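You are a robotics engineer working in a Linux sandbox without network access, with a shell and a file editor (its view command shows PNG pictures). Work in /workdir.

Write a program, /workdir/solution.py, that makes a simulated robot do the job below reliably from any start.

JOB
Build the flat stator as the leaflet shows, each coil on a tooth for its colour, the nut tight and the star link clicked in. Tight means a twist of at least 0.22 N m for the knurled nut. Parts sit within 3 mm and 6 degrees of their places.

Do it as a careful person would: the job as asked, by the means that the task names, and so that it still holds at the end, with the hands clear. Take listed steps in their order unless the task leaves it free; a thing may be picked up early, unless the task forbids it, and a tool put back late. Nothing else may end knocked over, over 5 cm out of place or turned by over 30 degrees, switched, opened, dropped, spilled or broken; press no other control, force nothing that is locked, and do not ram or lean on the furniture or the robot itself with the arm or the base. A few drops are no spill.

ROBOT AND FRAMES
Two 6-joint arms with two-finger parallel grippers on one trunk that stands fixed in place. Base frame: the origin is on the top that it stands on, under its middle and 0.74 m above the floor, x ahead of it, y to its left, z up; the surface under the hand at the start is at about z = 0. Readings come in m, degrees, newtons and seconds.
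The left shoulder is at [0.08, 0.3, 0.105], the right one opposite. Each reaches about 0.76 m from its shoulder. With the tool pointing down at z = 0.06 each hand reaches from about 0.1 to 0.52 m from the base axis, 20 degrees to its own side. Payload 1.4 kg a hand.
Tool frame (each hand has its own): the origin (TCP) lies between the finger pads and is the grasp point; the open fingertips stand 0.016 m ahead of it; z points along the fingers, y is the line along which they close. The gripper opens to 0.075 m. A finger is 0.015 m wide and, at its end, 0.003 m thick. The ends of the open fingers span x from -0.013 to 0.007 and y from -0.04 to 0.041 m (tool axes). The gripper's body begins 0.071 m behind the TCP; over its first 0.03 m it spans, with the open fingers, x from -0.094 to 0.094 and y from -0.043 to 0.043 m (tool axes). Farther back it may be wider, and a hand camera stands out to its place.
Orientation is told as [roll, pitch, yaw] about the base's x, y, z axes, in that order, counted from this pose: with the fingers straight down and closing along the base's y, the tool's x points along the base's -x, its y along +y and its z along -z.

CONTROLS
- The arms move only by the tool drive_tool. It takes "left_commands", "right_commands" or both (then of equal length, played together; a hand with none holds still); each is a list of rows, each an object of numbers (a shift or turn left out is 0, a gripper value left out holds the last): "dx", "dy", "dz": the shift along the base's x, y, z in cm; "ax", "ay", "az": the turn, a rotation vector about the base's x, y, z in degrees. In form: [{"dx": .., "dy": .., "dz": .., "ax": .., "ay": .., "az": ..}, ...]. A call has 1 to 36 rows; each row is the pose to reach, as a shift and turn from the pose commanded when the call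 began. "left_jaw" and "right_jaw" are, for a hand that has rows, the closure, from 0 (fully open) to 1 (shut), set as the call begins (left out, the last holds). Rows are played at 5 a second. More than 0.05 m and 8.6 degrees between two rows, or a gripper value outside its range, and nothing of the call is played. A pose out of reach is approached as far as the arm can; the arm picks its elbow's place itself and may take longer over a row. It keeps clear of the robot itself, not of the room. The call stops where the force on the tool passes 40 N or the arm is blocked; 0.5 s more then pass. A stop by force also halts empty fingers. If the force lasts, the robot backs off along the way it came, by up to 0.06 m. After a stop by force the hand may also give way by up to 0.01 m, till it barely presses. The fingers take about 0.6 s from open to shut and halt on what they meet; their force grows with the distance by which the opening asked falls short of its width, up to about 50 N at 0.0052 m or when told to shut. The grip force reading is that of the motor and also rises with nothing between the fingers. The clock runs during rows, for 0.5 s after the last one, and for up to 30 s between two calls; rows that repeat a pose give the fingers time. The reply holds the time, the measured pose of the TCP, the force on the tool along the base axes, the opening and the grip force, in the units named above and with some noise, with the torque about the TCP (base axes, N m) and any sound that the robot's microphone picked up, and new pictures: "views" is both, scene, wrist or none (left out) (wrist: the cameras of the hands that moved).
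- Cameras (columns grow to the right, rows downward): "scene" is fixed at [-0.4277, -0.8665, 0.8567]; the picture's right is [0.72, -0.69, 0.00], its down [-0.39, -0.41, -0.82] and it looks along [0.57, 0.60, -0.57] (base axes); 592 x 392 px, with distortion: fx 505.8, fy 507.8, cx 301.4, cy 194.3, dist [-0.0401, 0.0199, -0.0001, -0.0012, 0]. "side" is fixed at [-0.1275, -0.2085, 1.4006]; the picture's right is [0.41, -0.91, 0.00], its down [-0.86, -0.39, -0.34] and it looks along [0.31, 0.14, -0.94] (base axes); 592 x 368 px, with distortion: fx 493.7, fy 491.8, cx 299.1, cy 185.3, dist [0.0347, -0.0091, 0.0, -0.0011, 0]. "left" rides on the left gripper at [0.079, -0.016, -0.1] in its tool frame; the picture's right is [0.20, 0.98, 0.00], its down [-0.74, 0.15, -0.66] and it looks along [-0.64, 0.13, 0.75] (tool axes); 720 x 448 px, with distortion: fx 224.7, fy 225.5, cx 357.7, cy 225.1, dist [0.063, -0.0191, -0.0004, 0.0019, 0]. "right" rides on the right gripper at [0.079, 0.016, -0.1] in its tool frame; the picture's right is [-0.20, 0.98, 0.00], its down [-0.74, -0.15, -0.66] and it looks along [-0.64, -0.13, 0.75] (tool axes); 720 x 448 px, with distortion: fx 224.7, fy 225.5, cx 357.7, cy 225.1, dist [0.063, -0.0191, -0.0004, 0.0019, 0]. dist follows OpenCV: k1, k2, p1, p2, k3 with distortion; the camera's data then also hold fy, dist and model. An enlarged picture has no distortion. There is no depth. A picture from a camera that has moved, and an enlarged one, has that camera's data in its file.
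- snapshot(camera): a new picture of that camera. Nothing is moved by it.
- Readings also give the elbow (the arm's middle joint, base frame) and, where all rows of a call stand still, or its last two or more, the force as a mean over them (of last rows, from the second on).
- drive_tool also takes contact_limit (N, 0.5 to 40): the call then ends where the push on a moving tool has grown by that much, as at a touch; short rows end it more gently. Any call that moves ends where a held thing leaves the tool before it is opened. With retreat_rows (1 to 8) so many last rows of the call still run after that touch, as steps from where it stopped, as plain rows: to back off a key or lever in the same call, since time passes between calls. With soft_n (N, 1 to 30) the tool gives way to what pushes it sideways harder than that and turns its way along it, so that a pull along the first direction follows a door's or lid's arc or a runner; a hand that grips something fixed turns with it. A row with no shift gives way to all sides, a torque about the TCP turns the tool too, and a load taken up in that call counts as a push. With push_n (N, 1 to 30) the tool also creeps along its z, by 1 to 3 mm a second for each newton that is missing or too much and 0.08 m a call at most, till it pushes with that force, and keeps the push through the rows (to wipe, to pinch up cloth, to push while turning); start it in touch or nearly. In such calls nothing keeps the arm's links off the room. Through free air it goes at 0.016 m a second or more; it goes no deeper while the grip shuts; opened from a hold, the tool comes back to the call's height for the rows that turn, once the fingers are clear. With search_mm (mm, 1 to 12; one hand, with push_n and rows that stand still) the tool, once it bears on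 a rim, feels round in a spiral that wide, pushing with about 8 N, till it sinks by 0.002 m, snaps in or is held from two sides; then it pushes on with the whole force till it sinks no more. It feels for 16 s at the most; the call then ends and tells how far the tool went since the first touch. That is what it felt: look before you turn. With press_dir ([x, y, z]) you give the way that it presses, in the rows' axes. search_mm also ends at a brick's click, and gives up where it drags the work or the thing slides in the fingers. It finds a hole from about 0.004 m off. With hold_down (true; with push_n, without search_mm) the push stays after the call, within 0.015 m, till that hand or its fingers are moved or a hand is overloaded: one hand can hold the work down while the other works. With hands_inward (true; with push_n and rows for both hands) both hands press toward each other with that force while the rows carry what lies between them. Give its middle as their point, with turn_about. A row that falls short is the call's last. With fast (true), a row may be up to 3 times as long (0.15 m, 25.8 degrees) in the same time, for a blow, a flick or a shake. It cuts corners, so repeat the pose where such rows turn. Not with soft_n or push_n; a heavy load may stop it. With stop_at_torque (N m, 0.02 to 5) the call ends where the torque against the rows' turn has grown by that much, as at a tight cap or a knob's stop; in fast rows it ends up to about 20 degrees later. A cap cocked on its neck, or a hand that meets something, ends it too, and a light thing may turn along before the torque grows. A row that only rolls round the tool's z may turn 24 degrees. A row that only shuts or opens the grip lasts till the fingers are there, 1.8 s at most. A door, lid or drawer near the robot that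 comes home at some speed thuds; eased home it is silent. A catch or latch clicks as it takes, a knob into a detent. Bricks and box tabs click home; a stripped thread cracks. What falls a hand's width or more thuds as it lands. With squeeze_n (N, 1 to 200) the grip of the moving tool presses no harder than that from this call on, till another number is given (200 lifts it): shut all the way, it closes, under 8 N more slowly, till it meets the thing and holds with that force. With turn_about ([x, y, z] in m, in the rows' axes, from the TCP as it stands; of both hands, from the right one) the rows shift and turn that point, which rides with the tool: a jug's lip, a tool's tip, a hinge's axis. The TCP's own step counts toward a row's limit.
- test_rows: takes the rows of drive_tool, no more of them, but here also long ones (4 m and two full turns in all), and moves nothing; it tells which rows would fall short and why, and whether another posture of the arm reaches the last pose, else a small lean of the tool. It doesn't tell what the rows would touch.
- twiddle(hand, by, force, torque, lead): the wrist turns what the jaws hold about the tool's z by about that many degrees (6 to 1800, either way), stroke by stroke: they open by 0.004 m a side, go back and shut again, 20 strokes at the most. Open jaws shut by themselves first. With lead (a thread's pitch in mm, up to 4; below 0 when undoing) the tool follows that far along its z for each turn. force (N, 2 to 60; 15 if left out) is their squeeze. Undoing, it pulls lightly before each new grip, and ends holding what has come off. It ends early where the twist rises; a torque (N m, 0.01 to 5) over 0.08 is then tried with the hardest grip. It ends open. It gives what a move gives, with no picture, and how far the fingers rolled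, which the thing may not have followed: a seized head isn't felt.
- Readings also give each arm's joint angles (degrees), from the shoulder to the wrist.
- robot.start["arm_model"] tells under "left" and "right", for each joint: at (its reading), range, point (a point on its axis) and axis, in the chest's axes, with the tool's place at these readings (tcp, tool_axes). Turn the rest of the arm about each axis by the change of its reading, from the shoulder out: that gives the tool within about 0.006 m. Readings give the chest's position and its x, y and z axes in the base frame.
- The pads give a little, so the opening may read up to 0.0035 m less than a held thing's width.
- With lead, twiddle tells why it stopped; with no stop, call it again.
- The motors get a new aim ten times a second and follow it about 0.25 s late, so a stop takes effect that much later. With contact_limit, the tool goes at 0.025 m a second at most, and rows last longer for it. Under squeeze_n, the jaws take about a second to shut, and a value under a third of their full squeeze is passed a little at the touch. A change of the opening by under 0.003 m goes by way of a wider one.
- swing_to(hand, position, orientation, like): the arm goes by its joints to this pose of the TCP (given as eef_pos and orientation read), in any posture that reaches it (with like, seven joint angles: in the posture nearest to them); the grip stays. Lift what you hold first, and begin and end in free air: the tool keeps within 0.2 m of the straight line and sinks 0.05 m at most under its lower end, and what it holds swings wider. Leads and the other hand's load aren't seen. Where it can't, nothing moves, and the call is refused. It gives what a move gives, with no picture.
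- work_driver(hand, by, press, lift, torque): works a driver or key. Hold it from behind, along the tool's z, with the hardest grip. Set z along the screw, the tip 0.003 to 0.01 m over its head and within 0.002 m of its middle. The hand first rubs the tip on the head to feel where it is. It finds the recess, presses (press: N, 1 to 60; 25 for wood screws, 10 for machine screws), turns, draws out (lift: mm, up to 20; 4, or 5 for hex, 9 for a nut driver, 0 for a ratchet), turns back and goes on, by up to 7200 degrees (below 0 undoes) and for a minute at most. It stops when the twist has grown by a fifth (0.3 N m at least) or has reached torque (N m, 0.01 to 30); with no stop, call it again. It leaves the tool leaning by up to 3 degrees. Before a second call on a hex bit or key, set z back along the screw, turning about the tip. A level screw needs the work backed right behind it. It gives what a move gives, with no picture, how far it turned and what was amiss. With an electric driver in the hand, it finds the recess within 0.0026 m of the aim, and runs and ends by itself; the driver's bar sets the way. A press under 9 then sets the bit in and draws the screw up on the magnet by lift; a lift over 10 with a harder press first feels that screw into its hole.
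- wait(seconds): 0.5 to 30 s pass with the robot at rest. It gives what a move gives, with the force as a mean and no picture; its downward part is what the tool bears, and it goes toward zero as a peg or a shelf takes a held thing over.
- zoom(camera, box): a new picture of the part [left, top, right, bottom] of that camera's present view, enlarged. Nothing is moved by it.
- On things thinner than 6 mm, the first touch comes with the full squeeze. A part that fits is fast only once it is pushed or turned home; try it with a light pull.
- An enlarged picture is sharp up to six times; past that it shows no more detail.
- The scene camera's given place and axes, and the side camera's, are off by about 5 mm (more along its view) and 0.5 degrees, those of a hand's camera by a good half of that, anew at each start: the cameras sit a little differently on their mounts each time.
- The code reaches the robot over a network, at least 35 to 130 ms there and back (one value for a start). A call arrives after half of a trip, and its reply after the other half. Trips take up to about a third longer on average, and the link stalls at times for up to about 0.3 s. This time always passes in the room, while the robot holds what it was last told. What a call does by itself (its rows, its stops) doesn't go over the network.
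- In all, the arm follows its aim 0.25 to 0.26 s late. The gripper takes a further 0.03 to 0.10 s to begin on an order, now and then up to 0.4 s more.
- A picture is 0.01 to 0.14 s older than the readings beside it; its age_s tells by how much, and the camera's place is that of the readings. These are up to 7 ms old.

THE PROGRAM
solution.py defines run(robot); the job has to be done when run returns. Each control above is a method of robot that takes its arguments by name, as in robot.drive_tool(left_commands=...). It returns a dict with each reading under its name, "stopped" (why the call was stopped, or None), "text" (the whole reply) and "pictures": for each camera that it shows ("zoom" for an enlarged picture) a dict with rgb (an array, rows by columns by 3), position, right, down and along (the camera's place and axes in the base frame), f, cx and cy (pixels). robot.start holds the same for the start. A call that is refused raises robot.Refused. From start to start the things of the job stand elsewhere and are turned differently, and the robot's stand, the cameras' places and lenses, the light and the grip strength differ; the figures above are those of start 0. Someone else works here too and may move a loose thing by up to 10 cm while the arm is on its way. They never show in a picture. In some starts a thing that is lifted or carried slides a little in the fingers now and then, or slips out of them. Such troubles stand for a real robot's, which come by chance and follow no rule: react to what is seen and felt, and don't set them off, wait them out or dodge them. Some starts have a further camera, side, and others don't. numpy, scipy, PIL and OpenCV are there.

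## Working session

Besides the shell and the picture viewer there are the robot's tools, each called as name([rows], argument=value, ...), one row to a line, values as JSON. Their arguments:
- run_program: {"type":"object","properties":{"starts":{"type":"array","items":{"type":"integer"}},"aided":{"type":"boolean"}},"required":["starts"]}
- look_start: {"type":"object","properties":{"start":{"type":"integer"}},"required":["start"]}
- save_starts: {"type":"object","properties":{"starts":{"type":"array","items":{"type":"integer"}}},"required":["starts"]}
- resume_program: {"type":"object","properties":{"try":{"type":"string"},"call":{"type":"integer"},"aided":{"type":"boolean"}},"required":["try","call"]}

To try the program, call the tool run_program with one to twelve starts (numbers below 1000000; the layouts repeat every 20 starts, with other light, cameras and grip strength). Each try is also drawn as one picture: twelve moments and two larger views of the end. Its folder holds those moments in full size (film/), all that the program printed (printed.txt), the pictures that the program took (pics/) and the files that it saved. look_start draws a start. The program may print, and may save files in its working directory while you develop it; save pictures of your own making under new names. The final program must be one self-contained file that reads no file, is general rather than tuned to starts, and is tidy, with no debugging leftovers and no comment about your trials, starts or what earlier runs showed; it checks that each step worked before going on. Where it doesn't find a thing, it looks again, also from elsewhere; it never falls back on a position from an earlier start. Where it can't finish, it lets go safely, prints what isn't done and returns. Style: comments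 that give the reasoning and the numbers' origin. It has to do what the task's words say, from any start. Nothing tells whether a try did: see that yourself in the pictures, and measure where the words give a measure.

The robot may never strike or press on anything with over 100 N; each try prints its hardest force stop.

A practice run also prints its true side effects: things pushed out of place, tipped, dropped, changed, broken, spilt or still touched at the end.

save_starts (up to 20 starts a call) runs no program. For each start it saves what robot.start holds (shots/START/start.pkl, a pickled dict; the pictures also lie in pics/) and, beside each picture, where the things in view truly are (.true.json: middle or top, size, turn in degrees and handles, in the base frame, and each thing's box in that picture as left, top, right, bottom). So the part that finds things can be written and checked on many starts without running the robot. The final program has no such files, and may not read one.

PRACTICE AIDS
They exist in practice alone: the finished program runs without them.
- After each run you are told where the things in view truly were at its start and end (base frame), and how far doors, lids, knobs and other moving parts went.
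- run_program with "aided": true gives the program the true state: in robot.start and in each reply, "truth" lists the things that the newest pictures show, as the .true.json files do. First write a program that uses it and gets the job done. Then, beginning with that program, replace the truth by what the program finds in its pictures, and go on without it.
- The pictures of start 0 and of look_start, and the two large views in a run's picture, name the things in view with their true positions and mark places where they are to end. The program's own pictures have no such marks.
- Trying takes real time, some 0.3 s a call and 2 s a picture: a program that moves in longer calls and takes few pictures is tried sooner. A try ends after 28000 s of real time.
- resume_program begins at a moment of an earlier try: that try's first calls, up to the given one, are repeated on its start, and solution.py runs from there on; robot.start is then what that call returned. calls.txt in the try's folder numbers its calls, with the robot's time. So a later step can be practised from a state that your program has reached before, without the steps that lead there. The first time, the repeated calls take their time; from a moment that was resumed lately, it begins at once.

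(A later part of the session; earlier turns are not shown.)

```bash
cd /workdir/dev; python3 why.py 020 | cut -c1-220
```

```text
== 020_start6 530 calls
128   <left None wNone   left hand would fall short: row 16, 17, 18 (row 16: the arm would meet the robot's body; short by 0.004 m and 2.0 degrees; no clear posture reaches the last pose from here)
128 NOTE barred [130.4 207.8] left 16.96
130   <right None wNone   right hand would fall short: row 21, 22 (row 21: the arm would meet the robot's body; short by 0.004 m and 0.0 degrees; no clear posture reaches the last pose from here)
130 NOTE barred [130.4 207.8] right 19.10
131   <left None wNone   left hand would fall short: row 16, 17, 18 (row 16: the arm would meet the robot's body; short by 0.005 m and 3.0 degrees; no clear posture reaches the last pose from here)
131 NOTE barred [130.4 207.8] left 22.48
132   <left None wNone   left hand would fall short: row 17, 18, 19 (row 17: the arm would meet the robot's body; short by 0.004 m and 2.0 degrees; no clear posture reaches the last pose from here)
132 NOTE barred [130.4 207.8] left 25.52
133   <right None wNone   right hand would fall short: row 22 (row 22: the arm would meet the robot's body; short by 0.036 m and 0.0 degrees; no clear posture reaches the last pose from here)
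133 NOTE barred [130.4 207.8] right 25.04
134   <right None wNone   right hand would fall short: row 22 (row 22: the arm would meet the robot's body; short by 0.036 m and 0.0 degrees; no clear posture reaches the last pose from here)
134 NOTE barred [130.4 207.8] right 26.28
236  SLID [ 0.4 -0.3  4.   0.5  0.9  0. ]
314   <left None wNone   left hand would fall short: row 23, 24, 25 (row 23: the arm would meet the robot's body; short by 0.003 m and 2.0 degrees; no clear posture reaches the last pose from here; it does with the tool 
314 NOTE barred [150.  357.3] left 11.15
472   <left [0.3186, 0.0518, 0.0685] w0.0323 stopped in row 6 (left hand): the torque grew by the amount asked; the commanded pose is now the measured one  stopped in row 6 (left hand): the torque grew by the amount aske
523   <right [0.2177, 0.0553, 0.0515] w0.0192   heard: snap
== 020_start8 310 calls
308 STATE
308 SETBACK the next part is out of sight or out of reach
308 SETBACK the next part is out of sight or out of reach
308 SETBACK the next part is out of sight or out of reach
308 SETBACK the next part is out of sight or out of reach
308 SETBACK the next part is out of sight or out of reach
308 SETBACK the next part is out of sight or out of reach
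== 020_start9 521 calls
133  SLID [-2.5  3.8 -2.4 -8.9 -0.2  5.4]
135  SLID [-1.6 -0.1  2.3  1.2 -2.  -0.3]
297 pick blue coil right 20 [-1.7 -1.9  2.6 -0.4  0.1  0.4]
298   <right [0.1322, -0.2168, 0.038] w0.0463   right hand out of reach, approached as far as the arm can: row 4 (row 4: the arm would meet the robot's body; short by 0.009 m and 0.0 degrees)
298 SETBACK the fingers can't get down to the blue coil
300   <right [0.1322, -0.2162, 0.0385] w0.0522 stopped in row 2 (right hand): the arm was blocked (arm near the robot's body); the commanded pose is now the measured one  stops so far: 1 stopped in row 2 (right hand): th
301   <right [0.1323, -0.2162, 0.0385] w0.0462   stops so far: 1
302   <right None wNone   right hand would fall short: row 3, 4 (row 3: the arm would meet the robot's body; short by 0.013 m and 0.0 degrees; no clear posture reaches the last pose from here; it does with the tool turne
302 NOTE barred [ 132.6 -221.7] right 17.86
303   <right None wNone   right hand would fall short: row 4 (row 4: the arm would meet the robot's body; short by 0.004 m and 0.0 degrees; no clear posture reaches the last pose from here; it does with the tool turned b
303 NOTE barred [ 132.6 -221.7] right 23.04
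305   <right [0.134, -0.2154, 0.0611] w0.0462   stops so far: 1
306 pick blue coil right 20 [ 0.   0.4  0.4 -0.3 -0.  -0.1]
307   <right [0.1333, -0.2155, 0.0334] w0.0462   right hand out of reach, approached as far as the arm can: row 5 (row 5: the arm would meet the robot's body; short by 0.005 m and 0.0 degrees) stops so far: 1
307 SETBACK the fingers can't get down to the blue coil
308   <right [0.1332, -0.2155, 0.033] w0.0525   stops so far: 1
309   <right [0.1332, -0.2154, 0.0394] w0.0525 stopped in row 3 (right hand): the arm was blocked (arm near the robot's body); the commanded pose is now the measured one  right hand out of reach, approached as far as the
310   <right [0.224, -0.4838, 0.1384] w0.0525   stops so far: 2
312   <left [0.1397, -0.2024, 0.064] w0.0455   stops so far: 2
314   <left [0.1415, -0.2016, 0.0329] w0.0455   stops so far: 2
315   <left [0.1417, -0.2032, 0.0318] w0.0331   stops so far: 2
316   <left [0.1424, -0.2013, 0.0625] w0.0331   stops so far: 2
318   <left [0.1842, -0.0607, 0.0604] w0.0331   stops so far: 2
320   <left [0.1837, -0.0588, 0.0315] w0.0331   stops so far: 2
321   <left [0.1846, -0.0637, 0.0278] w0.0331   stops so far: 2
322   <left [0.1849, -0.0624, 0.0261] w0.045   stops so far: 2
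323   <left [0.1838, -0.0625, 0.0564] w0.045   stops so far: 2
324   <left [0.2924, 0.3208, 0.1423] w0.045   stops so far: 2
325   <right [0.2245, -0.4833, 0.1382] w0.0473   stops so far: 2
327   <right [0.1787, -0.0803, 0.0644] w0.0466   stops so far: 2
329   <right [0.1778, -0.0807, 0.0314] w0.0466   stops so far: 2
330   <right [0.1776, -0.0811, 0.0306] w0.0332   stops so far: 2
331   <right [0.1781, -0.0799, 0.0616] w0.0332   stops so far: 2
333   <right [0.358, -0.1441, 0.0778] w0.0332   stops so far: 2
336   <right [0.3559, -0.1457, 0.0684] w0.0332   stops so far: 2
339   <right [0.3553, -0.1454, 0.059] w0.0332   stops so far: 2
340   <right [0.3558, -0.1452, 0.0424] w0.0332   stops so far: 2
341   <right [0.3546, -0.1459, 0.04] w0.0393   stops so far: 2
342   <right [0.3546, -0.1437, 0.0741] w0.0393   stops so far: 2
345   <right [0.2255, -0.4855, 0.1396] w0.0393   stops so far: 2
346   <left [0.2932, 0.3209, 0.143] w0.0398   stops so far: 2
348   <left [0.3099, 0.3066, 0.0577] w0.0398   stops so far: 2
350   <left [0.3046, 0.3027, 0.056] w0.0398   stops so far: 2
352   <left [0.3042, 0.3028, 0.0568] w0.0398   stops so far: 2
354   <left [0.3027, 0.3033, 0.0566] w0.0398   stops so far: 2
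355   <left [0.302, 0.3035, 0.0236] w0.0398   stops so far: 2
356   <left [0.3014, 0.3031, 0.0228] w0.0264   stops so far: 2
357   <left [0.3025, 0.3023, 0.056] w0.0264   stops so far: 2
359   <left [0.1736, 0.0865, 0.0553] w0.0263   stops so far: 2
361   <left [0.176, 0.0868, 0.028] w0.0263   stops so far: 2
362   <left [0.1754, 0.0863, 0.0235] w0.0263   stops so far: 2
363   <left [0.1751, 0.0861, 0.0238] w0.0383   stops so far: 2
364   <left [0.1747, 0.0879, 0.0525] w0.0383   stops so far: 2
365   <left [0.2931, 0.3223, 0.1402] w0.0383   stops so far: 2
367   <right [0.1745, 0.0886, 0.0567] w0.0393   stops so far: 2
369   <right [0.1722, 0.0895, 0.0257] w0.0393   stops so far: 2
370   <right [0.1727, 0.0898, 0.0243] w0.0264   stops so far: 2
371   <right [0.1732, 0.088, 0.0558] w0.0264   stops so far: 2
373   <right [0.3665, -0.0966, 0.0911] w0.0264   stops so far: 2
376   <right [0.3673, -0.0962, 0.082] w0.0264   stops so far: 2
379   <right [0.3672, -0.0966, 0.0724] w0.0264   stops so far: 2
380   <right [0.3669, -0.097, 0.0555] w0.0264   stops so far: 2
381   <right [0.3667, -0.0967, 0.0547] w0.0323   stops so far: 2
382   <right [0.3676, -0.0954, 0.0874] w0.0323   stops so far: 2
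385   <right [0.3673, -0.0957, 0.0873] w0.0454   stops so far: 2
387   <right [0.372, -0.4304, 0.0526] w0.0454   stops so far: 2
389   <right [0.3706, -0.4317, 0.0515] w0.0454   stops so far: 2
391   <right [0.3704, -0.4324, 0.0522] w0.0454   stops so far: 2
393   <right [0.3715, -0.4339, 0.0221] w0.0454   stops so far: 2
394   <right [0.3716, -0.4337, 0.0217] w0.0331   stops so far: 2
395   <right [0.3721, -0.4337, 0.0529] w0.0331   stops so far: 2
397   <right [0.3692, -0.1058, 0.0897] w0.0331   stops so far: 2
400   <right [0.3704, -0.1032, 0.0822] w0.0331   stops so far: 2
403   <right [0.3701, -0.1035, 0.0807] w0.0331   stops so far: 2
404   <right [0.3709, -0.0952, 0.0781] w0.0331   stops so far: 2
407   <right [0.3713, -0.0958, 0.0778] w0.0453   stops so far: 2
408   <right [0.3683, -0.1022, 0.0783] w0.0453   stops so far: 2
411   <right [0.3706, -0.1026, 0.0793] w0.0453   stops so far: 2
412   <right [0.3701, -0.1031, 0.0779] w0.0325   stops so far: 2
413   <right [0.3711, -0.0956, 0.0762] w0.0325   stops so far: 2
414   <right [0.372, -0.0956, 0.0769] w0.0455   stops so far: 2
415   <right [0.3699, -0.104, 0.0765] w0.0455   stops so far: 2
418   <right [0.3698, -0.104, 0.0764] w0.0455   stops so far: 2
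419   <right [0.3699, -0.1031, 0.0774] w0.0332   stops so far: 2
420   <right [0.3714, -0.0955, 0.0751] w0.0332   stops so far: 2
421   <right [0.3719, -0.0956, 0.076] w0.0454   stops so far: 2
422   <right [0.371, -0.1038, 0.0763] w0.0454   stops so far: 2
425   <right [0.3709, -0.1039, 0.0763] w0.0454   stops so far: 2
426   <right [0.3711, -0.1039, 0.0766] w0.0332   stops so far: 2
427   <right [0.371, -0.0953, 0.0742] w0.0331   stops so far: 2
428   <right [0.3713, -0.0957, 0.074] w0.0458   stops so far: 2
429   <right [0.3701, -0.1032, 0.0741] w0.0458   stops so far: 2
432   <right [0.3698, -0.1029, 0.074] w0.0458   stops so far: 2
433   <right [0.37, -0.1029, 0.0746] w0.0334   stops so far: 2
434   <right [0.3715, -0.0956, 0.0726] w0.0333   stops so far: 2
435   <right [0.3719, -0.0961, 0.0727] w0.0463   stops so far: 2
436   <right [0.369, -0.1025, 0.0731] w0.0463   stops so far: 2
439   <right [0.3693, -0.1026, 0.0728] w0.0463   stops so far: 2
440   <right [0.3696, -0.1031, 0.0732] w0.0334   stops so far: 2
441   <right [0.3712, -0.0964, 0.0709] w0.0334   stops so far: 2
442   <right [0.3712, -0.0965, 0.0711] w0.0455   stops so far: 2
443   <right [0.3702, -0.1036, 0.0714] w0.0455   stops so far: 2
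446   <right [0.371, -0.1036, 0.072] w0.0455   stops so far: 2
447   <right [0.3706, -0.1035, 0.0723] w0.0328   stops so far: 2
448   <right [0.3714, -0.0956, 0.0701] w0.0324   stops so far: 2
449   <right [0.3719, -0.0958, 0.0702] w0.0458   stops so far: 2
450   <right [0.3702, -0.1028, 0.0712] w0.0458   stops so far: 2
453   <right [0.3702, -0.103, 0.0711] w0.0458   stops so far: 2
454   <right [0.3701, -0.1035, 0.0716] w0.0328   stops so far: 2
455   <right [0.3648, -0.0996, 0.0692] w0.033   stops so far: 2
456   <right [0.3707, -0.0956, 0.0692] w0.033   stops so far: 2
457   <right [0.3715, -0.0959, 0.0695] w0.033   stops so far: 2
458   <right [0.3725, -0.096, 0.0701] w0.0459   stops so far: 2
459   <right [0.3701, -0.1037, 0.071] w0.0459   stops so far: 2
462   <right [0.3699, -0.1041, 0.0711] w0.0459   stops so far: 2
463   <right [0.3702, -0.1038, 0.071] w0.0327   stops so far: 2
464   <right [0.3686, -0.103, 0.0704] w0.0327 stopped in row 7 (right hand): the torque grew by the amount asked; the commanded pose is now the measured one  stops so far: 2 stopped in row 7 (right hand): the torque grew
465   <right [0.3686, -0.1031, 0.0704] w0.0327   stops so far: 2
466   <right [0.3686, -0.1031, 0.0704] w0.0327   stops so far: 2
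467   <right [0.3689, -0.1033, 0.0702] w0.0327   stops so far: 2
468   <right [0.3683, -0.1026, 0.0704] w0.0327   stops so far: 2
469   <right [0.3681, -0.1027, 0.0703] w0.0327   stops so far: 2
470   <right [0.3686, -0.1035, 0.0703] w0.0325   stops so far: 2
471   <right [0.3682, -0.1031, 0.0702] w0.0325   stops so far: 2
472   <right [0.3685, -0.1037, 0.0702] w0.0325   stops so far: 2
473   <right [0.3686, -0.104, 0.0702] w0.0325   stops so far: 2
474   <right [0.3685, -0.1039, 0.0703] w0.0325   stops so far: 2
475   <right [0.3682, -0.1038, 0.0703] w0.0324   stops so far: 2
476   <right [0.3678, -0.1038, 0.0703] w0.0324   stops so far: 2
477   <right [0.3676, -0.1039, 0.0701] w0.0324   stops so far: 2
478   <right [0.3673, -0.1037, 0.0702] w0.0323   stops so far: 2
479   <right [0.3672, -0.1032, 0.0697] w0.0323   stops so far: 2
480   <right [0.3676, -0.1041, 0.0697] w0.0323   stops so far: 2
481   <right [0.3665, -0.1041, 0.0692] w0.0464   stops so far: 2
482   <right [0.3661, -0.1056, 0.068] w0.0464   stops so far: 2
485   <right [0.3698, -0.1041, 0.0702] w0.0464   stops so far: 2
486   <right [0.3702, -0.1037, 0.0703] w0.0324   stops so far: 2
487   <right [0.3698, -0.1034, 0.0702] w0.0323 stopped in row 3 (right hand): the torque grew by the amount asked; the commanded pose is now the measured one  stops so far: 2 stopped in row 3 (right hand): the torque gre
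488   <right [0.3698, -0.1035, 0.0702] w0.0323   stops so far: 2
489   <right [0.3698, -0.1035, 0.0702] w0.0323   stops so far: 2
490   <right [0.3696, -0.1033, 0.0702] w0.0323   stops so far: 2
491   <right [0.3695, -0.103, 0.07] w0.0323   stops so far: 2
492   <right [0.3692, -0.1027, 0.0699] w0.0323   stops so far: 2
493   <right [0.3692, -0.1029, 0.07] w0.0323   stops so far: 2
494   <right [0.3693, -0.1033, 0.0699] w0.0323   stops so far: 2
495   <right [0.3686, -0.1022, 0.07] w0.0323   stops so far: 2
496   <right [0.368, -0.1036, 0.0696] w0.0451   stops so far: 2
497   <right [0.3667, -0.1042, 0.0689] w0.0451   stops so far: 2
498   <right [0.3677, -0.1028, 0.0923] w0.0451   stops so far: 2
499   <right [0.3681, -0.1024, 0.0936] w0.0325   stops so far: 2
501   <right [0.4948, -0.1646, 0.063] w0.0325   stops so far: 2
503   <right [0.4931, -0.1645, 0.029] w0.0325   stops so far: 2
504   <right [0.4939, -0.1643, 0.0286] w0.019   stops so far: 2
505   <right [0.4932, -0.1654, 0.0605] w0.019   stops so far: 2
507   <right [0.2742, -0.1017, 0.0691] w0.019   stops so far: 2
510   <right [0.2728, -0.1013, 0.0593] w0.019   stops so far: 2
513   <right [0.2737, -0.1008, 0.0497] w0.019   stops so far: 2
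514   <right [0.2742, -0.1017, 0.0474] w0.019   heard: snap stops so far: 2
515   <right [0.2742, -0.1013, 0.0485] w0.019   stops so far: 2
516   <right [0.2744, -0.1021, 0.0477] w0.0252   stops so far: 2
517   <right [0.2754, -0.1007, 0.0806] w0.0252   stops so far: 2
520   <right [0.2212, -0.4856, 0.1383] w0.0252   stops so far: 2
== 020_start10 524 calls
192  SLID [ 0.7  0.1  2.6 -0.1  2.2 -0.3]
337  SLID [-2.1  0.2  1.5 -0.5  0.5  0.5]
341  SLID [ 2.   0.1 -2.4 -1.7  0.9  0.6]
341  line [-4.9 -1.  39.2  1.9  1.  -0. ] [-3.   2.6 -0.6]
345 SETBACK the clamp disc has slipped
347  SLID [-2.1 -0.1  2.4  1.7 -0.9 -0.3]
462   <left [0.3178, 0.0479, 0.0696] w0.033 stopped in row 6 (left hand): the torque grew by the amount asked; the commanded pose is now the measured one  stopped in row 6 (left hand): the torque grew by the amount asked
485   <left [0.3174, 0.0463, 0.068] w0.0331 stopped in row 3 (left hand): the torque grew by the amount asked; the commanded pose is now the measured one  stopped in row 3 (left hand): the torque grew by the amount asked
506  SLID [-3.3  0.9  0.2 -0.2  0.6 -0.5]
517   <right [0.2155, 0.0544, 0.0538] w0.0252   heard: snap
== 020_start11 885 calls
89  shut 33.30 [1.4 0.3 1.3]
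90   <right [0.4618, -0.37, 0.0641] w0.0 stopped in row 5 (right hand): the held thing left the tool; the commanded pose is now the measured one  stopped in row 5 (right hand): the held thing left the tool; the commanded
90 SETBACK the red coil has slipped
103  SLID [-1.2  0.1  2.3  0.2  0.8  0.2]
129  SLID [-1.5  0.1 -2.   0.4 -0.6  0.1]
206  held 33.50 [-1.4  0.1  1.4  0.2  0.2 -0.1]
207   <right [0.3916, -0.1966, 0.0891] w0.0 stopped in row 9 (right hand): the held thing left the tool; the commanded pose is now the measured one  stopped in row 9 (right hand): the held thing left the tool; the comman
207 SETBACK the right arm was stopped on its way
447 STATE
518 SETBACK the next part is out of sight or out of reach
593 SETBACK the next part is out of sight or out of reach
665 SETBACK the next part is out of sight or out of reach
738 SETBACK the next part is out of sight or out of reach
812 SETBACK the next part is out of sight or out of reach
883 SETBACK the next part is out of sight or out of reach
== 020_start12 648 calls
162  SLID [ 0.6 -0.9  2.8 -0.8  0.5 -0.1]
338  SLID [ 0.6 -0.8  2.4 -1.4 -1.  -0.2]
532   <right [0.3689, -0.0082, 0.0691] w0.0323 stopped in row 16 (right hand): the torque grew by the amount asked; the commanded pose is now the measured one  stopped in row 16 (right hand): the torque grew by the amoun
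555   <right [0.3715, -0.0072, 0.0682] w0.0327 stopped in row 3 (right hand): the torque grew by the amount asked; the commanded pose is now the measured one  stopped in row 3 (right hand): the torque grew by the amount 
612  enter [-0.5 -1.3  4.8 -0.1  0.1 -0. ] [ 0.1 -0.1  1.8]
613 SETBACK the star link won't go on
641   <right [0.2761, -0.0089, 0.0466] w0.0192   heard: snap
== 020_start13 504 calls
443   <right [0.3723, -0.1105, 0.0683] w0.0327 stopped in row 7 (right hand): the torque grew by the amount asked; the commanded pose is now the measured one  stopped in row 7 (right hand): the torque grew by the amount 
466   <right [0.3738, -0.1097, 0.0663] w0.0329 stopped in row 2 (right hand): the torque grew by the amount asked; the commanded pose is now the measured one  stopped in row 2 (right hand): the torque grew by the amount 
497   <right [0.2753, -0.1054, 0.0488] w0.025   heard: snap
== 020_start17 623 calls
128  SLID [ 0.2 -0.2  3.1  0.4  0.2 -0.2]
313 STATE
363 SETBACK the next part is out of sight or out of reach
415 SETBACK the next part is out of sight or out of reach
468 SETBACK the next part is out of sight or out of reach
519 SETBACK the next part is out of sight or out of reach
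570 SETBACK the next part is out of sight or out of reach
621 SETBACK the next part is out of sight or out of reach
```

```bash
cd /workdir && ls && wc -l src/*.py && cat src/a_geom.py src/b_kin.py src/c_shapes.py
```

```text
__pycache__
dev
exp
pics
runs
shots
solution.py
src
start0
   86 src/a_geom.py
   88 src/b_kin.py
  253 src/c_shapes.py
  153 src/d_vision.py
  111 src/e_room.py
  116 src/f_arm.py
  230 src/g_plan.py
  244 src/h_eyes.py
   89 src/i_survey.py
  192 src/j_work.py
  117 src/k_nut.py
  103 src/l_job.py
 1782 total
import collections
import contextlib
import functools
import itertools
import math
from types import SimpleNamespace

import cv2
import numpy as np
from scipy.optimize import least_squares
from scipy.spatial import ConvexHull
from scipy.spatial.distance import cdist
from scipy.spatial.transform import Rotation

MM = 0.001
DEG = math.pi / 180


# ------------------------------------------------------------------ poses

def pose(xyz=(0, 0, 0), rot=None):
    out = np.eye(4)
    out[:3, 3] = xyz
    if rot is not None:
        out[:3, :3] = rot
    return out


def rot_of(vector):
    return cv2.Rodrigues(np.asarray(vector, float).reshape(3, 1))[0]


def vector_of(rot):
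    return Rotation.from_matrix(rot[:3, :3]).as_rotvec()


def rot_z(angle):
    c, s = math.cos(angle), math.sin(angle)
    return np.array([[c, -s, 0], [s, c, 0], [0, 0, 1.0]])


def flat(x, y, z=0.0, yaw=0.0):
    """Pose of something that stands upright."""
    return pose((x, y, z), rot_z(yaw))


def inv(frame):
    return pose(-frame[:3, :3].T @ frame[:3, 3], frame[:3, :3].T)


def carry(frame, points):
    """Points given in `frame`, told in the frame's parent."""
    return np.asarray(points, float) @ frame[:3, :3].T + frame[:3, 3]


def yaw_of(frame):
    return math.atan2(frame[1, 0] - frame[0, 1], frame[0, 0] + frame[1, 1])


def tilt_of(frame):
    return math.acos(min(1.0, max(-1.0, frame[2, 2])))


def wrap(angle):
    return (angle + math.pi) % (2 * math.pi) - math.pi


def norm(vector):
    return float(np.linalg.norm(vector))


def gap(a, b):
    """Shift and turn (six numbers, parent axes) that take pose a to pose b."""
    return np.concatenate([b[:3, 3] - a[:3, 3], vector_of(b[:3, :3] @ a[:3, :3].T)])


def moved(frame, step):
    """The pose shifted and turned about its own origin; the reverse of gap()."""
    return pose(frame[:3, 3] + step[:3], rot_of(step[3:6]) @ frame[:3, :3])


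def raised(frame, height):
    return pose((0, 0, height)) @ frame


TOOL_DOWN = np.diag([-1.0, 1.0, -1.0])      # the tool's axes at orientation [0, 0, 0]


# ------------------------------------------------------------- kinematics
# Lengths and ranges are those of robot.start["arm_model"]. Both arms are built
# alike; the left one only counts its joints 1, 5 and 6 the other way round.
# Angles here are zero with the upper arm upright, the forearm level and the
# tool pointing down.

ARM_FOOT = {"left": np.array([0.06, 0.3, 0.105]), "right": np.array([0.06, -0.3, 0.105])}
LINKS = np.array([[0, 0, 0], [0.02, 0, 0], [0, 0, 0.264], [0.245, 0, 0.06],
                  [0, 0, -0.074], [0, 0, 0], [-0.044, 0, -0.1663]])
AXES = np.array([[0, 0, 1], [0, 1, 0], [0, 1, 0], [0, 1, 0], [-1, 0, 0], [0, 0, -1.0]])
JOINT_LOW = np.radians([-148, -88, -63, -178, -88, -118])       # the elbow is kept 13 degrees from straight
JOINT_HIGH = np.radians([148, 118, 85, -2, 88, 118])


def joints_of(side, reading):
    angles = np.delete(np.array(reading, float), 2) - [0, 0, 90, 90, 90, 0]
    if side == "left":
        angles *= [-1, 1, 1, 1, -1, -1]
    return np.radians(angles)


def chain(side, joints):
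    """The tool's pose, and a point on each joint's axis with its direction."""
    place, rot = ARM_FOOT[side], np.eye(3)
    points, axes = [], []
    for link, axis, angle in zip(LINKS, AXES, joints):
        place = place + rot @ link
        points.append(place)
        axes.append(rot @ axis)
        rot = rot @ rot_of(axis * angle)
    return pose(place + rot @ LINKS[6], rot @ TOOL_DOWN), np.array(points), np.array(axes)


def forward(side, joints):
    return chain(side, joints)[0]


def jacobian(side, joints):
    tool, points, axes = chain(side, joints)
    return np.vstack([np.cross(axes, tool[:3, 3] - points).T, axes.T])


def inverse(side, tool):
    """Joint angles (elbow up) for a pose of the tool; None beyond the arm's length."""
    hand = tool[:3, :3] @ TOOL_DOWN
    wrist = tool[:3, 3] - hand @ LINKS[6] - ARM_FOOT[side]
    swing = math.atan2(wrist[1], wrist[0])
    hand = rot_z(-swing) @ hand
    pitch = math.atan2(hand[0, 2], hand[2, 2])
    lean = math.asin(min(1.0, max(-1.0, hand[1, 2])))
    roll = math.atan2(-hand[1, 0], hand[1, 1])
    out = math.hypot(wrist[0], wrist[1]) - LINKS[1, 0] - LINKS[4, 2] * math.sin(pitch)
    up = wrist[2] - LINKS[4, 2] * math.cos(pitch)
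    upper, fore, span = LINKS[2, 2], math.hypot(LINKS[3, 0], LINKS[3, 2]), math.hypot(out, up)
    if not abs(upper - fore) < span < upper + fore:
        return None
    bend = math.acos((span ** 2 - upper ** 2 - fore ** 2) / (2 * upper * fore))
    shoulder = math.atan2(out, up) - math.atan2(fore * math.sin(bend), upper + fore * math.cos(bend))
    elbow = bend - math.atan2(LINKS[3, 0], LINKS[3, 2])
    return np.array([swing, shoulder, elbow, pitch - shoulder - elbow, lean, roll])


def joint_room(joints):
    """The least angle that any joint has left before its end."""
    if joints is None:
        return -math.inf
    return float(min((joints - JOINT_LOW).min(), (JOINT_HIGH - joints).min()))


def joint_steps(side, stops, shift, turn):
    """Postures along straight lines between the stops, at most this shift and turn of the tool apart."""
    way = [stops[0]]
    for start, end in zip(stops, stops[1:]):
        rates = np.array([jacobian(side, joints) @ (end - start) for joints in np.linspace(start, end, 4)])
        count = max(np.linalg.norm(rates[:, :3], axis=1).max() / shift,
                    np.linalg.norm(rates[:, 3:], axis=1).max() / turn)
        way.extend(np.linspace(start, end, int(count) + 2)[1:])
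    return way


def camera_mount(side):
    """A hand's camera in its tool frame, as the robot's data give it."""
    s = 1 if side == "right" else -1
    right, along = np.array([-0.2028 * s, 0.9792, 0]), np.array([-0.6432, -0.1332 * s, 0.754])
    axes = Rotation.from_matrix(np.column_stack([right, np.cross(along, right), along]))
    return pose((0.0785, 0.0163 * s, -0.1005), axes.as_matrix())


# ----------------------------------------------------------------- shapes
# A thing is located by fitting its edges to a picture. Each edge has a key:
# weights for red, green and blue whose sum is higher on the thing's side of
# the edge than on anything that may lie behind it. If the fourth number is 1,
# the sum must also be above zero there, which rules out the edges of grey things.

LIGHTER = (0.33, 0.33, 0.33, 0)
DARKER = (-0.33, -0.33, -0.33, 0)
TANNER = (0.8, 0.0, -0.8, 0)
LESS_TAN = (-0.8, 0.0, 0.6, 0)
LESS_GREEN = (0.8, -0.9, 0.0, 0)
GREENER = (-0.8, 0.8, -0.15, 0)
YELLOWER = (0.3, 0.5, -0.8, 0)
BRASSIER = (0.3, 0.5, -1.3, 0)
COIL_KEYS = {"red": (0.7, -0.7, 0.0, 1), "yellow": (0.3, 0.5, -0.85, 1), "blue": (-0.6, -0.1, 0.7, 1)}
UP = np.array([0, 0, 1.0])


def circle(radius, corners=36, centre=(0, 0)):
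    angles = np.arange(corners) * 2 * math.pi / corners
    return np.column_stack([np.cos(angles), np.sin(angles)]) * radius + centre


def trapezium(x0, x1, half0, half1):
    """Outline from x0 to x1, with these half widths at its two ends."""
    return np.array([[x0, -half0], [x1, -half1], [x1, half1], [x0, half0]], float)


def shrunk(outline, by):
    """The outline with each of its sides moved inward."""
    sides = np.roll(outline, -1, axis=0) - outline
    inward = sides[:, ::-1] * [-1, 1] / np.linalg.norm(sides, axis=1, keepdims=True)
    before = np.roll(inward, 1, axis=0)
    return outline + by * (inward + before) / (1 + (inward * before).sum(1, keepdims=True))


def at_height(outline, z):
    return np.column_stack([outline, np.full(len(outline), z)])


def lump(points):
    """The planes (normal, offset) that bound the convex hull of some points."""
    return np.unique(ConvexHull(points).equations.round(7), axis=0)


def placed(lumps, frame):
    back = inv(frame)
    return [planes @ back for planes in lumps]


class Shape:
    """Edge points to look for and convex lumps that hide them; built in mm, kept in m."""

    def __init__(self, spacing, roughness=0.35):
        self.spacing, self.roughness = spacing, roughness * MM
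        self.rows = np.zeros((0, 16))
        self.names = np.zeros(0, str)
        self.lumps = []

    def edge(self, name, start, end, face, other, key, trim=0.0):
        """An edge with its face on the left. It shows while both normals point to the camera."""
        start, end = np.asarray(start, float), np.asarray(end, float)
        length = norm(end - start)
        along = (end - start) / length
        count = max(1, round((length - 2 * trim) / self.spacing))
        steps = trim + (np.arange(count) + 0.5) / count * (length - 2 * trim)
        rows = [np.concatenate([(start + s * along) * MM, along, face, other, key]) for s in steps]
        self.rows = np.vstack([self.rows, rows])
        self.names = np.append(self.names, [name] * count)

    def loop(self, name, outline, z, far=None, near=None, foot=None, trim=0.0):
        """Edges of upright walls round an outline (anticlockwise; clockwise for a hole).

        Keys are given for the top edge where its wall is turned away (far), where
        the wall shows (near), and for the lower end of a wall that shows (foot).
        """
        points = at_height(outline, z)
        for a, b in zip(points, np.roll(points, -1, axis=0)):
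            wall = np.cross(b - a, UP) / norm(b - a)
            if far:
                self.edge(name, a, b, UP, -wall, far, trim)
            if near:
                self.edge(name, a, b, UP, wall, near, trim)
            if foot:
                self.edge(name, a, b, wall, wall, foot, trim)

    def chamfer(self, name, outline, z, inset, rise, far=None, near=None, trim=0.0):
        """Edges of a chamfer that rises inward from walls that end at z."""
        low, high = at_height(outline, z), at_height(shrunk(outline, inset), z + rise)
        for i in range(len(low)):
            a, b = low[i - 1], low[i]
            wall = np.cross(b - a, UP) / norm(b - a)
            slope = (wall * rise + UP * inset) / math.hypot(rise, inset)
            if near:
                self.edge(name, a, b, slope, wall, near, trim)
            if far:
                self.edge(name, a, b, slope, -wall, far, trim)
                self.edge(name, high[i - 1], high[i], UP, -slope, far, trim)

    def corners(self, name, outline, z0, z1, key):
        """The upright edges of a prism, where they are its silhouette."""
        low, high = at_height(outline, z0), at_height(outline, z1)
        walls = np.cross(np.roll(low, -1, axis=0) - low, UP)
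        walls /= np.linalg.norm(walls, axis=1, keepdims=True)
        for i, wall in enumerate(walls):
            self.edge(name, high[i], low[i], wall, -walls[i - 1], key)
            self.edge(name, low[i], high[i], walls[i - 1], -wall, key)

    def solid(self, outline, z0, z1):
        self.lumps.append(lump(np.vstack([at_height(outline, z0), at_height(outline, z1)]) * MM))


# Sizes in mm, measured in enlarged pictures of the parts taken from many sides.
# The core's frame stands on the bench under the stud, with the socket toward -x.
# A loose part's frame is in the middle of its underside.

CORE = SimpleNamespace(
    rim_out=77.12, rim_in=71.95, rim_top=20.51, rim_foot=4.76, rim_inset=0.64, rim_rise=0.93, floor=15.0,
    tooth_in=39.14, tooth_out=60.83, tooth_half_in=6.74, tooth_half_out=14.58,
    tooth_wall=36.11,
    stud=5.5, stud_top=58.5,
    plate_near=-111.93, plate_far=95.02, plate_half=104.98, plate_top=4.0,
    block_near=-104.0, block_half=18.0, block_top=20.84,
    socket_near=-100.69, socket_far=-81.5, socket_half=12.55, socket_top=27.33,
    mark_near=-100.43, mark_far=-97.6, mark_half=5.13, mark_top=27.61)
COIL = SimpleNamespace(
    inner=-17.0, outer=17.0, half_inner=11.0, half_outer=23.38, height=20.0, flange=3.0, foot=0.09,
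    hole_inner=-11.46, hole_outer=11.46, hole_half_inner=7.11, hole_half_outer=15.46)
DISC = SimpleNamespace(radius=38.0, thickness=2.98, hub=14.07, hub_top=12.02, height=15.0, hole=6.56)
NUT = SimpleNamespace(foot=3.59, radius=16.83, height=14.0, hole=6.14)
LINK = SimpleNamespace(half_x=9.97, half_y=13.0, plug=6.73, height=23.36,
                       mark_near=-10.36, mark_far=-6.58, mark_half=5.1, mark_top=24.2, mark_foot=6.95)


def tooth_angle(tooth):
    """Teeth are counted anticlockwise from the one beside the socket."""
    return math.pi + tooth * 40 * DEG


def core_shape():
    c, shape = CORE, Shape(3.0)
    shape.chamfer("rim", circle(c.rim_out, 40), c.rim_top - c.rim_rise, c.rim_inset, c.rim_rise, TANNER, LIGHTER)
    shape.loop("rim foot", circle(c.rim_out, 40), c.rim_foot, foot=TANNER)
    shape.loop("rim inside", circle(c.rim_in, 40)[::-1], c.rim_top, far=TANNER, near=TANNER)
    shape.solid(circle(c.rim_out - 0.6, 18), c.rim_foot + 0.5, c.rim_top - 1)
    outline = trapezium(c.tooth_in, c.tooth_out, c.tooth_half_in, c.tooth_half_out)
    for tooth in range(9):
        turned = outline @ rot_z(tooth_angle(tooth))[:2, :2].T
        shape.loop("tooth", turned, c.tooth_wall, near=LIGHTER, trim=1.5)
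        shape.solid(shrunk(turned, 0.05), c.floor, c.tooth_wall + 1)
    shape.solid(circle(c.stud + 1, 8), c.floor, c.stud_top + 1)
    plate = trapezium(c.plate_near, c.plate_far, c.plate_half, c.plate_half)
    shape.spacing = 8.0
    shape.loop("plate", plate, c.plate_top, far=LESS_GREEN, trim=2)
    shape.spacing = 1.5
    block = trapezium(c.block_near, -c.rim_out, c.block_half, c.block_half)
    shape.solid(block, c.rim_foot, c.block_top - 0.5)
    socket = trapezium(c.socket_near, c.socket_far, c.socket_half, c.socket_half)
    shape.loop("socket", socket, c.socket_top, far=DARKER, trim=1)
    shape.loop("socket foot", socket, c.block_top, foot=LESS_TAN, trim=1)
    shape.solid(socket, c.block_top + 0.5, c.socket_top - 0.5)
    mark = trapezium(c.mark_near, c.mark_far, c.mark_half, c.mark_half)
    shape.spacing = 0.8
    shape.loop("mark", mark, c.mark_top, far=YELLOWER, near=YELLOWER, trim=0.6)
    return shape


def coil_shape(colour):
    c, shape, key = COIL, Shape(1.2), COIL_KEYS[colour]
    outline = trapezium(c.inner, c.outer, c.half_inner, c.half_outer)
    hole = trapezium(c.hole_inner, c.hole_outer, c.hole_half_inner, c.hole_half_outer)
    lit = tuple(np.add(key, LIGHTER) * [0.7, 0.7, 0.7, 0])      # the hole's walls have the top's colour, in shade
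    shape.loop("top", outline, c.height, far=key, trim=2.5)
    shape.loop("flange", outline, c.height - c.flange, foot=key, trim=2.5)
    shape.loop("hole", hole[::-1], c.height, far=lit, near=lit, trim=1.2)
    shape.loop("foot", outline, c.foot, foot=key, trim=2.5)
    shape.solid(outline * 0.98, 0.5, c.height - 0.5)
    return shape


def disc_shape():
    d, shape = DISC, Shape(2.0)
    shape.loop("top", circle(d.radius, 72), d.thickness, far=TANNER, near=LIGHTER)
    shape.loop("hole", circle(d.hole)[::-1], d.height, far=LIGHTER, near=LIGHTER)
    shape.loop("hub", circle(d.hub), d.hub_top + 2, near=LIGHTER)
    shape.solid(circle(d.radius - 0.3, 18), 0, d.thickness - 0.3)
    shape.solid(circle(d.hub - 0.3, 12), 0, d.height - 0.5)
    return shape


def nut_shape():
    """Brass mirrors what is round it, so only its knurled outline can be relied on."""
    n, shape = NUT, Shape(1.5, roughness=0.8)
    shape.loop("top", circle(n.radius, 110), n.height, far=BRASSIER)
    shape.loop("foot", circle(n.radius, 110), n.foot, foot=BRASSIER)
    shape.solid(circle(n.radius - 0.3, 12), 0.5, n.height - 0.5)
    return shape


def link_shape():
    k, shape = LINK, Shape(1.0)
    body = trapezium(-k.half_x, k.half_x, k.half_y, k.half_y)
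    shape.loop("top", body, k.height, far=GREENER, trim=1.5)
    shape.loop("foot", body, k.plug, foot=GREENER, trim=1.5)
    shape.corners("corner", body - np.sign(body) * 0.3, k.plug + 1.5, k.height - 1.5, GREENER)
    shape.spacing = 0.5
    mark = at_height(trapezium(k.mark_near, k.mark_far, k.mark_half, k.mark_half), k.mark_top)
    front, drop = np.array([-1.0, 0, 0]), UP * (k.mark_top - k.mark_foot)
    for a, b in zip(mark, mark[1:]):
        shape.edge("mark", a, b, UP, UP, TANNER, 0.6)
    shape.edge("mark", mark[3], mark[0], UP, -front, TANNER, 0.6)
    shape.spacing = 1.0
    stripe = [mark[3], mark[3] - drop, mark[0] - drop, mark[0]]
    for a, b in zip(stripe, stripe[1:]):
        shape.edge("stripe", a, b, front, front, TANNER, 0.8)
    shape.solid(body * 0.94, k.plug + 0.5, k.height - 0.5)
    return shape


# One finger in the tool's frame (mm): height z, from x to x, and thickness. It is
# a thin blade up to 11 mm behind the TCP and a thick wedge from there on.
FINGER = [(16, -8, 4, 2.2), (11, -12, 7, 3), (-11, -29, 8.5, 6.5), (-55, -64, 11, 26), (-75, -94, 11, 28)]


def finger_points(width, sections):
    """Corner points (m) of the finger on the +y side."""
    return np.array([[x, width / MM / 2 + y, z] for z, x0, x1, thick in sections
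                     for x in (x0, x1) for y in (0, thick)]) * MM


def fingertip_shape(width):
    """The outline of both fingertips as the hand's camera sees it, in the tool's frame."""
    shape, front = Shape(0.7), np.array([1.0, 0, 0])
    lines = [([-23.4, 0, -7.8], [-5.9, 0, 13.8], 1.5), ([-5.9, 0, 13.8], [2, 0, 13.8], 1.5),
             ([5.4, 0, 14.2], [5.4, 2.2, 14.2], 0.4), ([6, 3.0, 12.2], [7, 5.8, -7.8], 1.5)]
    for start, end, trim in lines:
        start, end = np.array([start, end]) + [0, width / MM / 2, 0]
        shape.edge("finger", end, start, front, front, DARKER, trim)
        shape.edge("finger", start * [1, -1, 1], end * [1, -1, 1], front, front, DARKER, trim)
    return shape


@functools.lru_cache(maxsize=None)
def hand_lumps(width_mm):
    """What the hand hides from its own camera, with a margin of 1.2 mm."""
    margin = np.array([[1, 1, 1], [1, -1, 1], [-1, 1, 1], [-1, -1, 1]]) * 1.2 * MM
    lumps = [lump(np.array([[x, y, z] for x in (-96, 15) for y in (-70, 70) for z in (-56, -200)]) * MM)]
    for sections in (FINGER[:3], FINGER[2:]):
        points = (finger_points(width_mm * MM, sections)[:, None] + margin).reshape(-1, 3)
        lumps += [lump(points), lump(points * [1, -1, 1])]
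    return lumps
```

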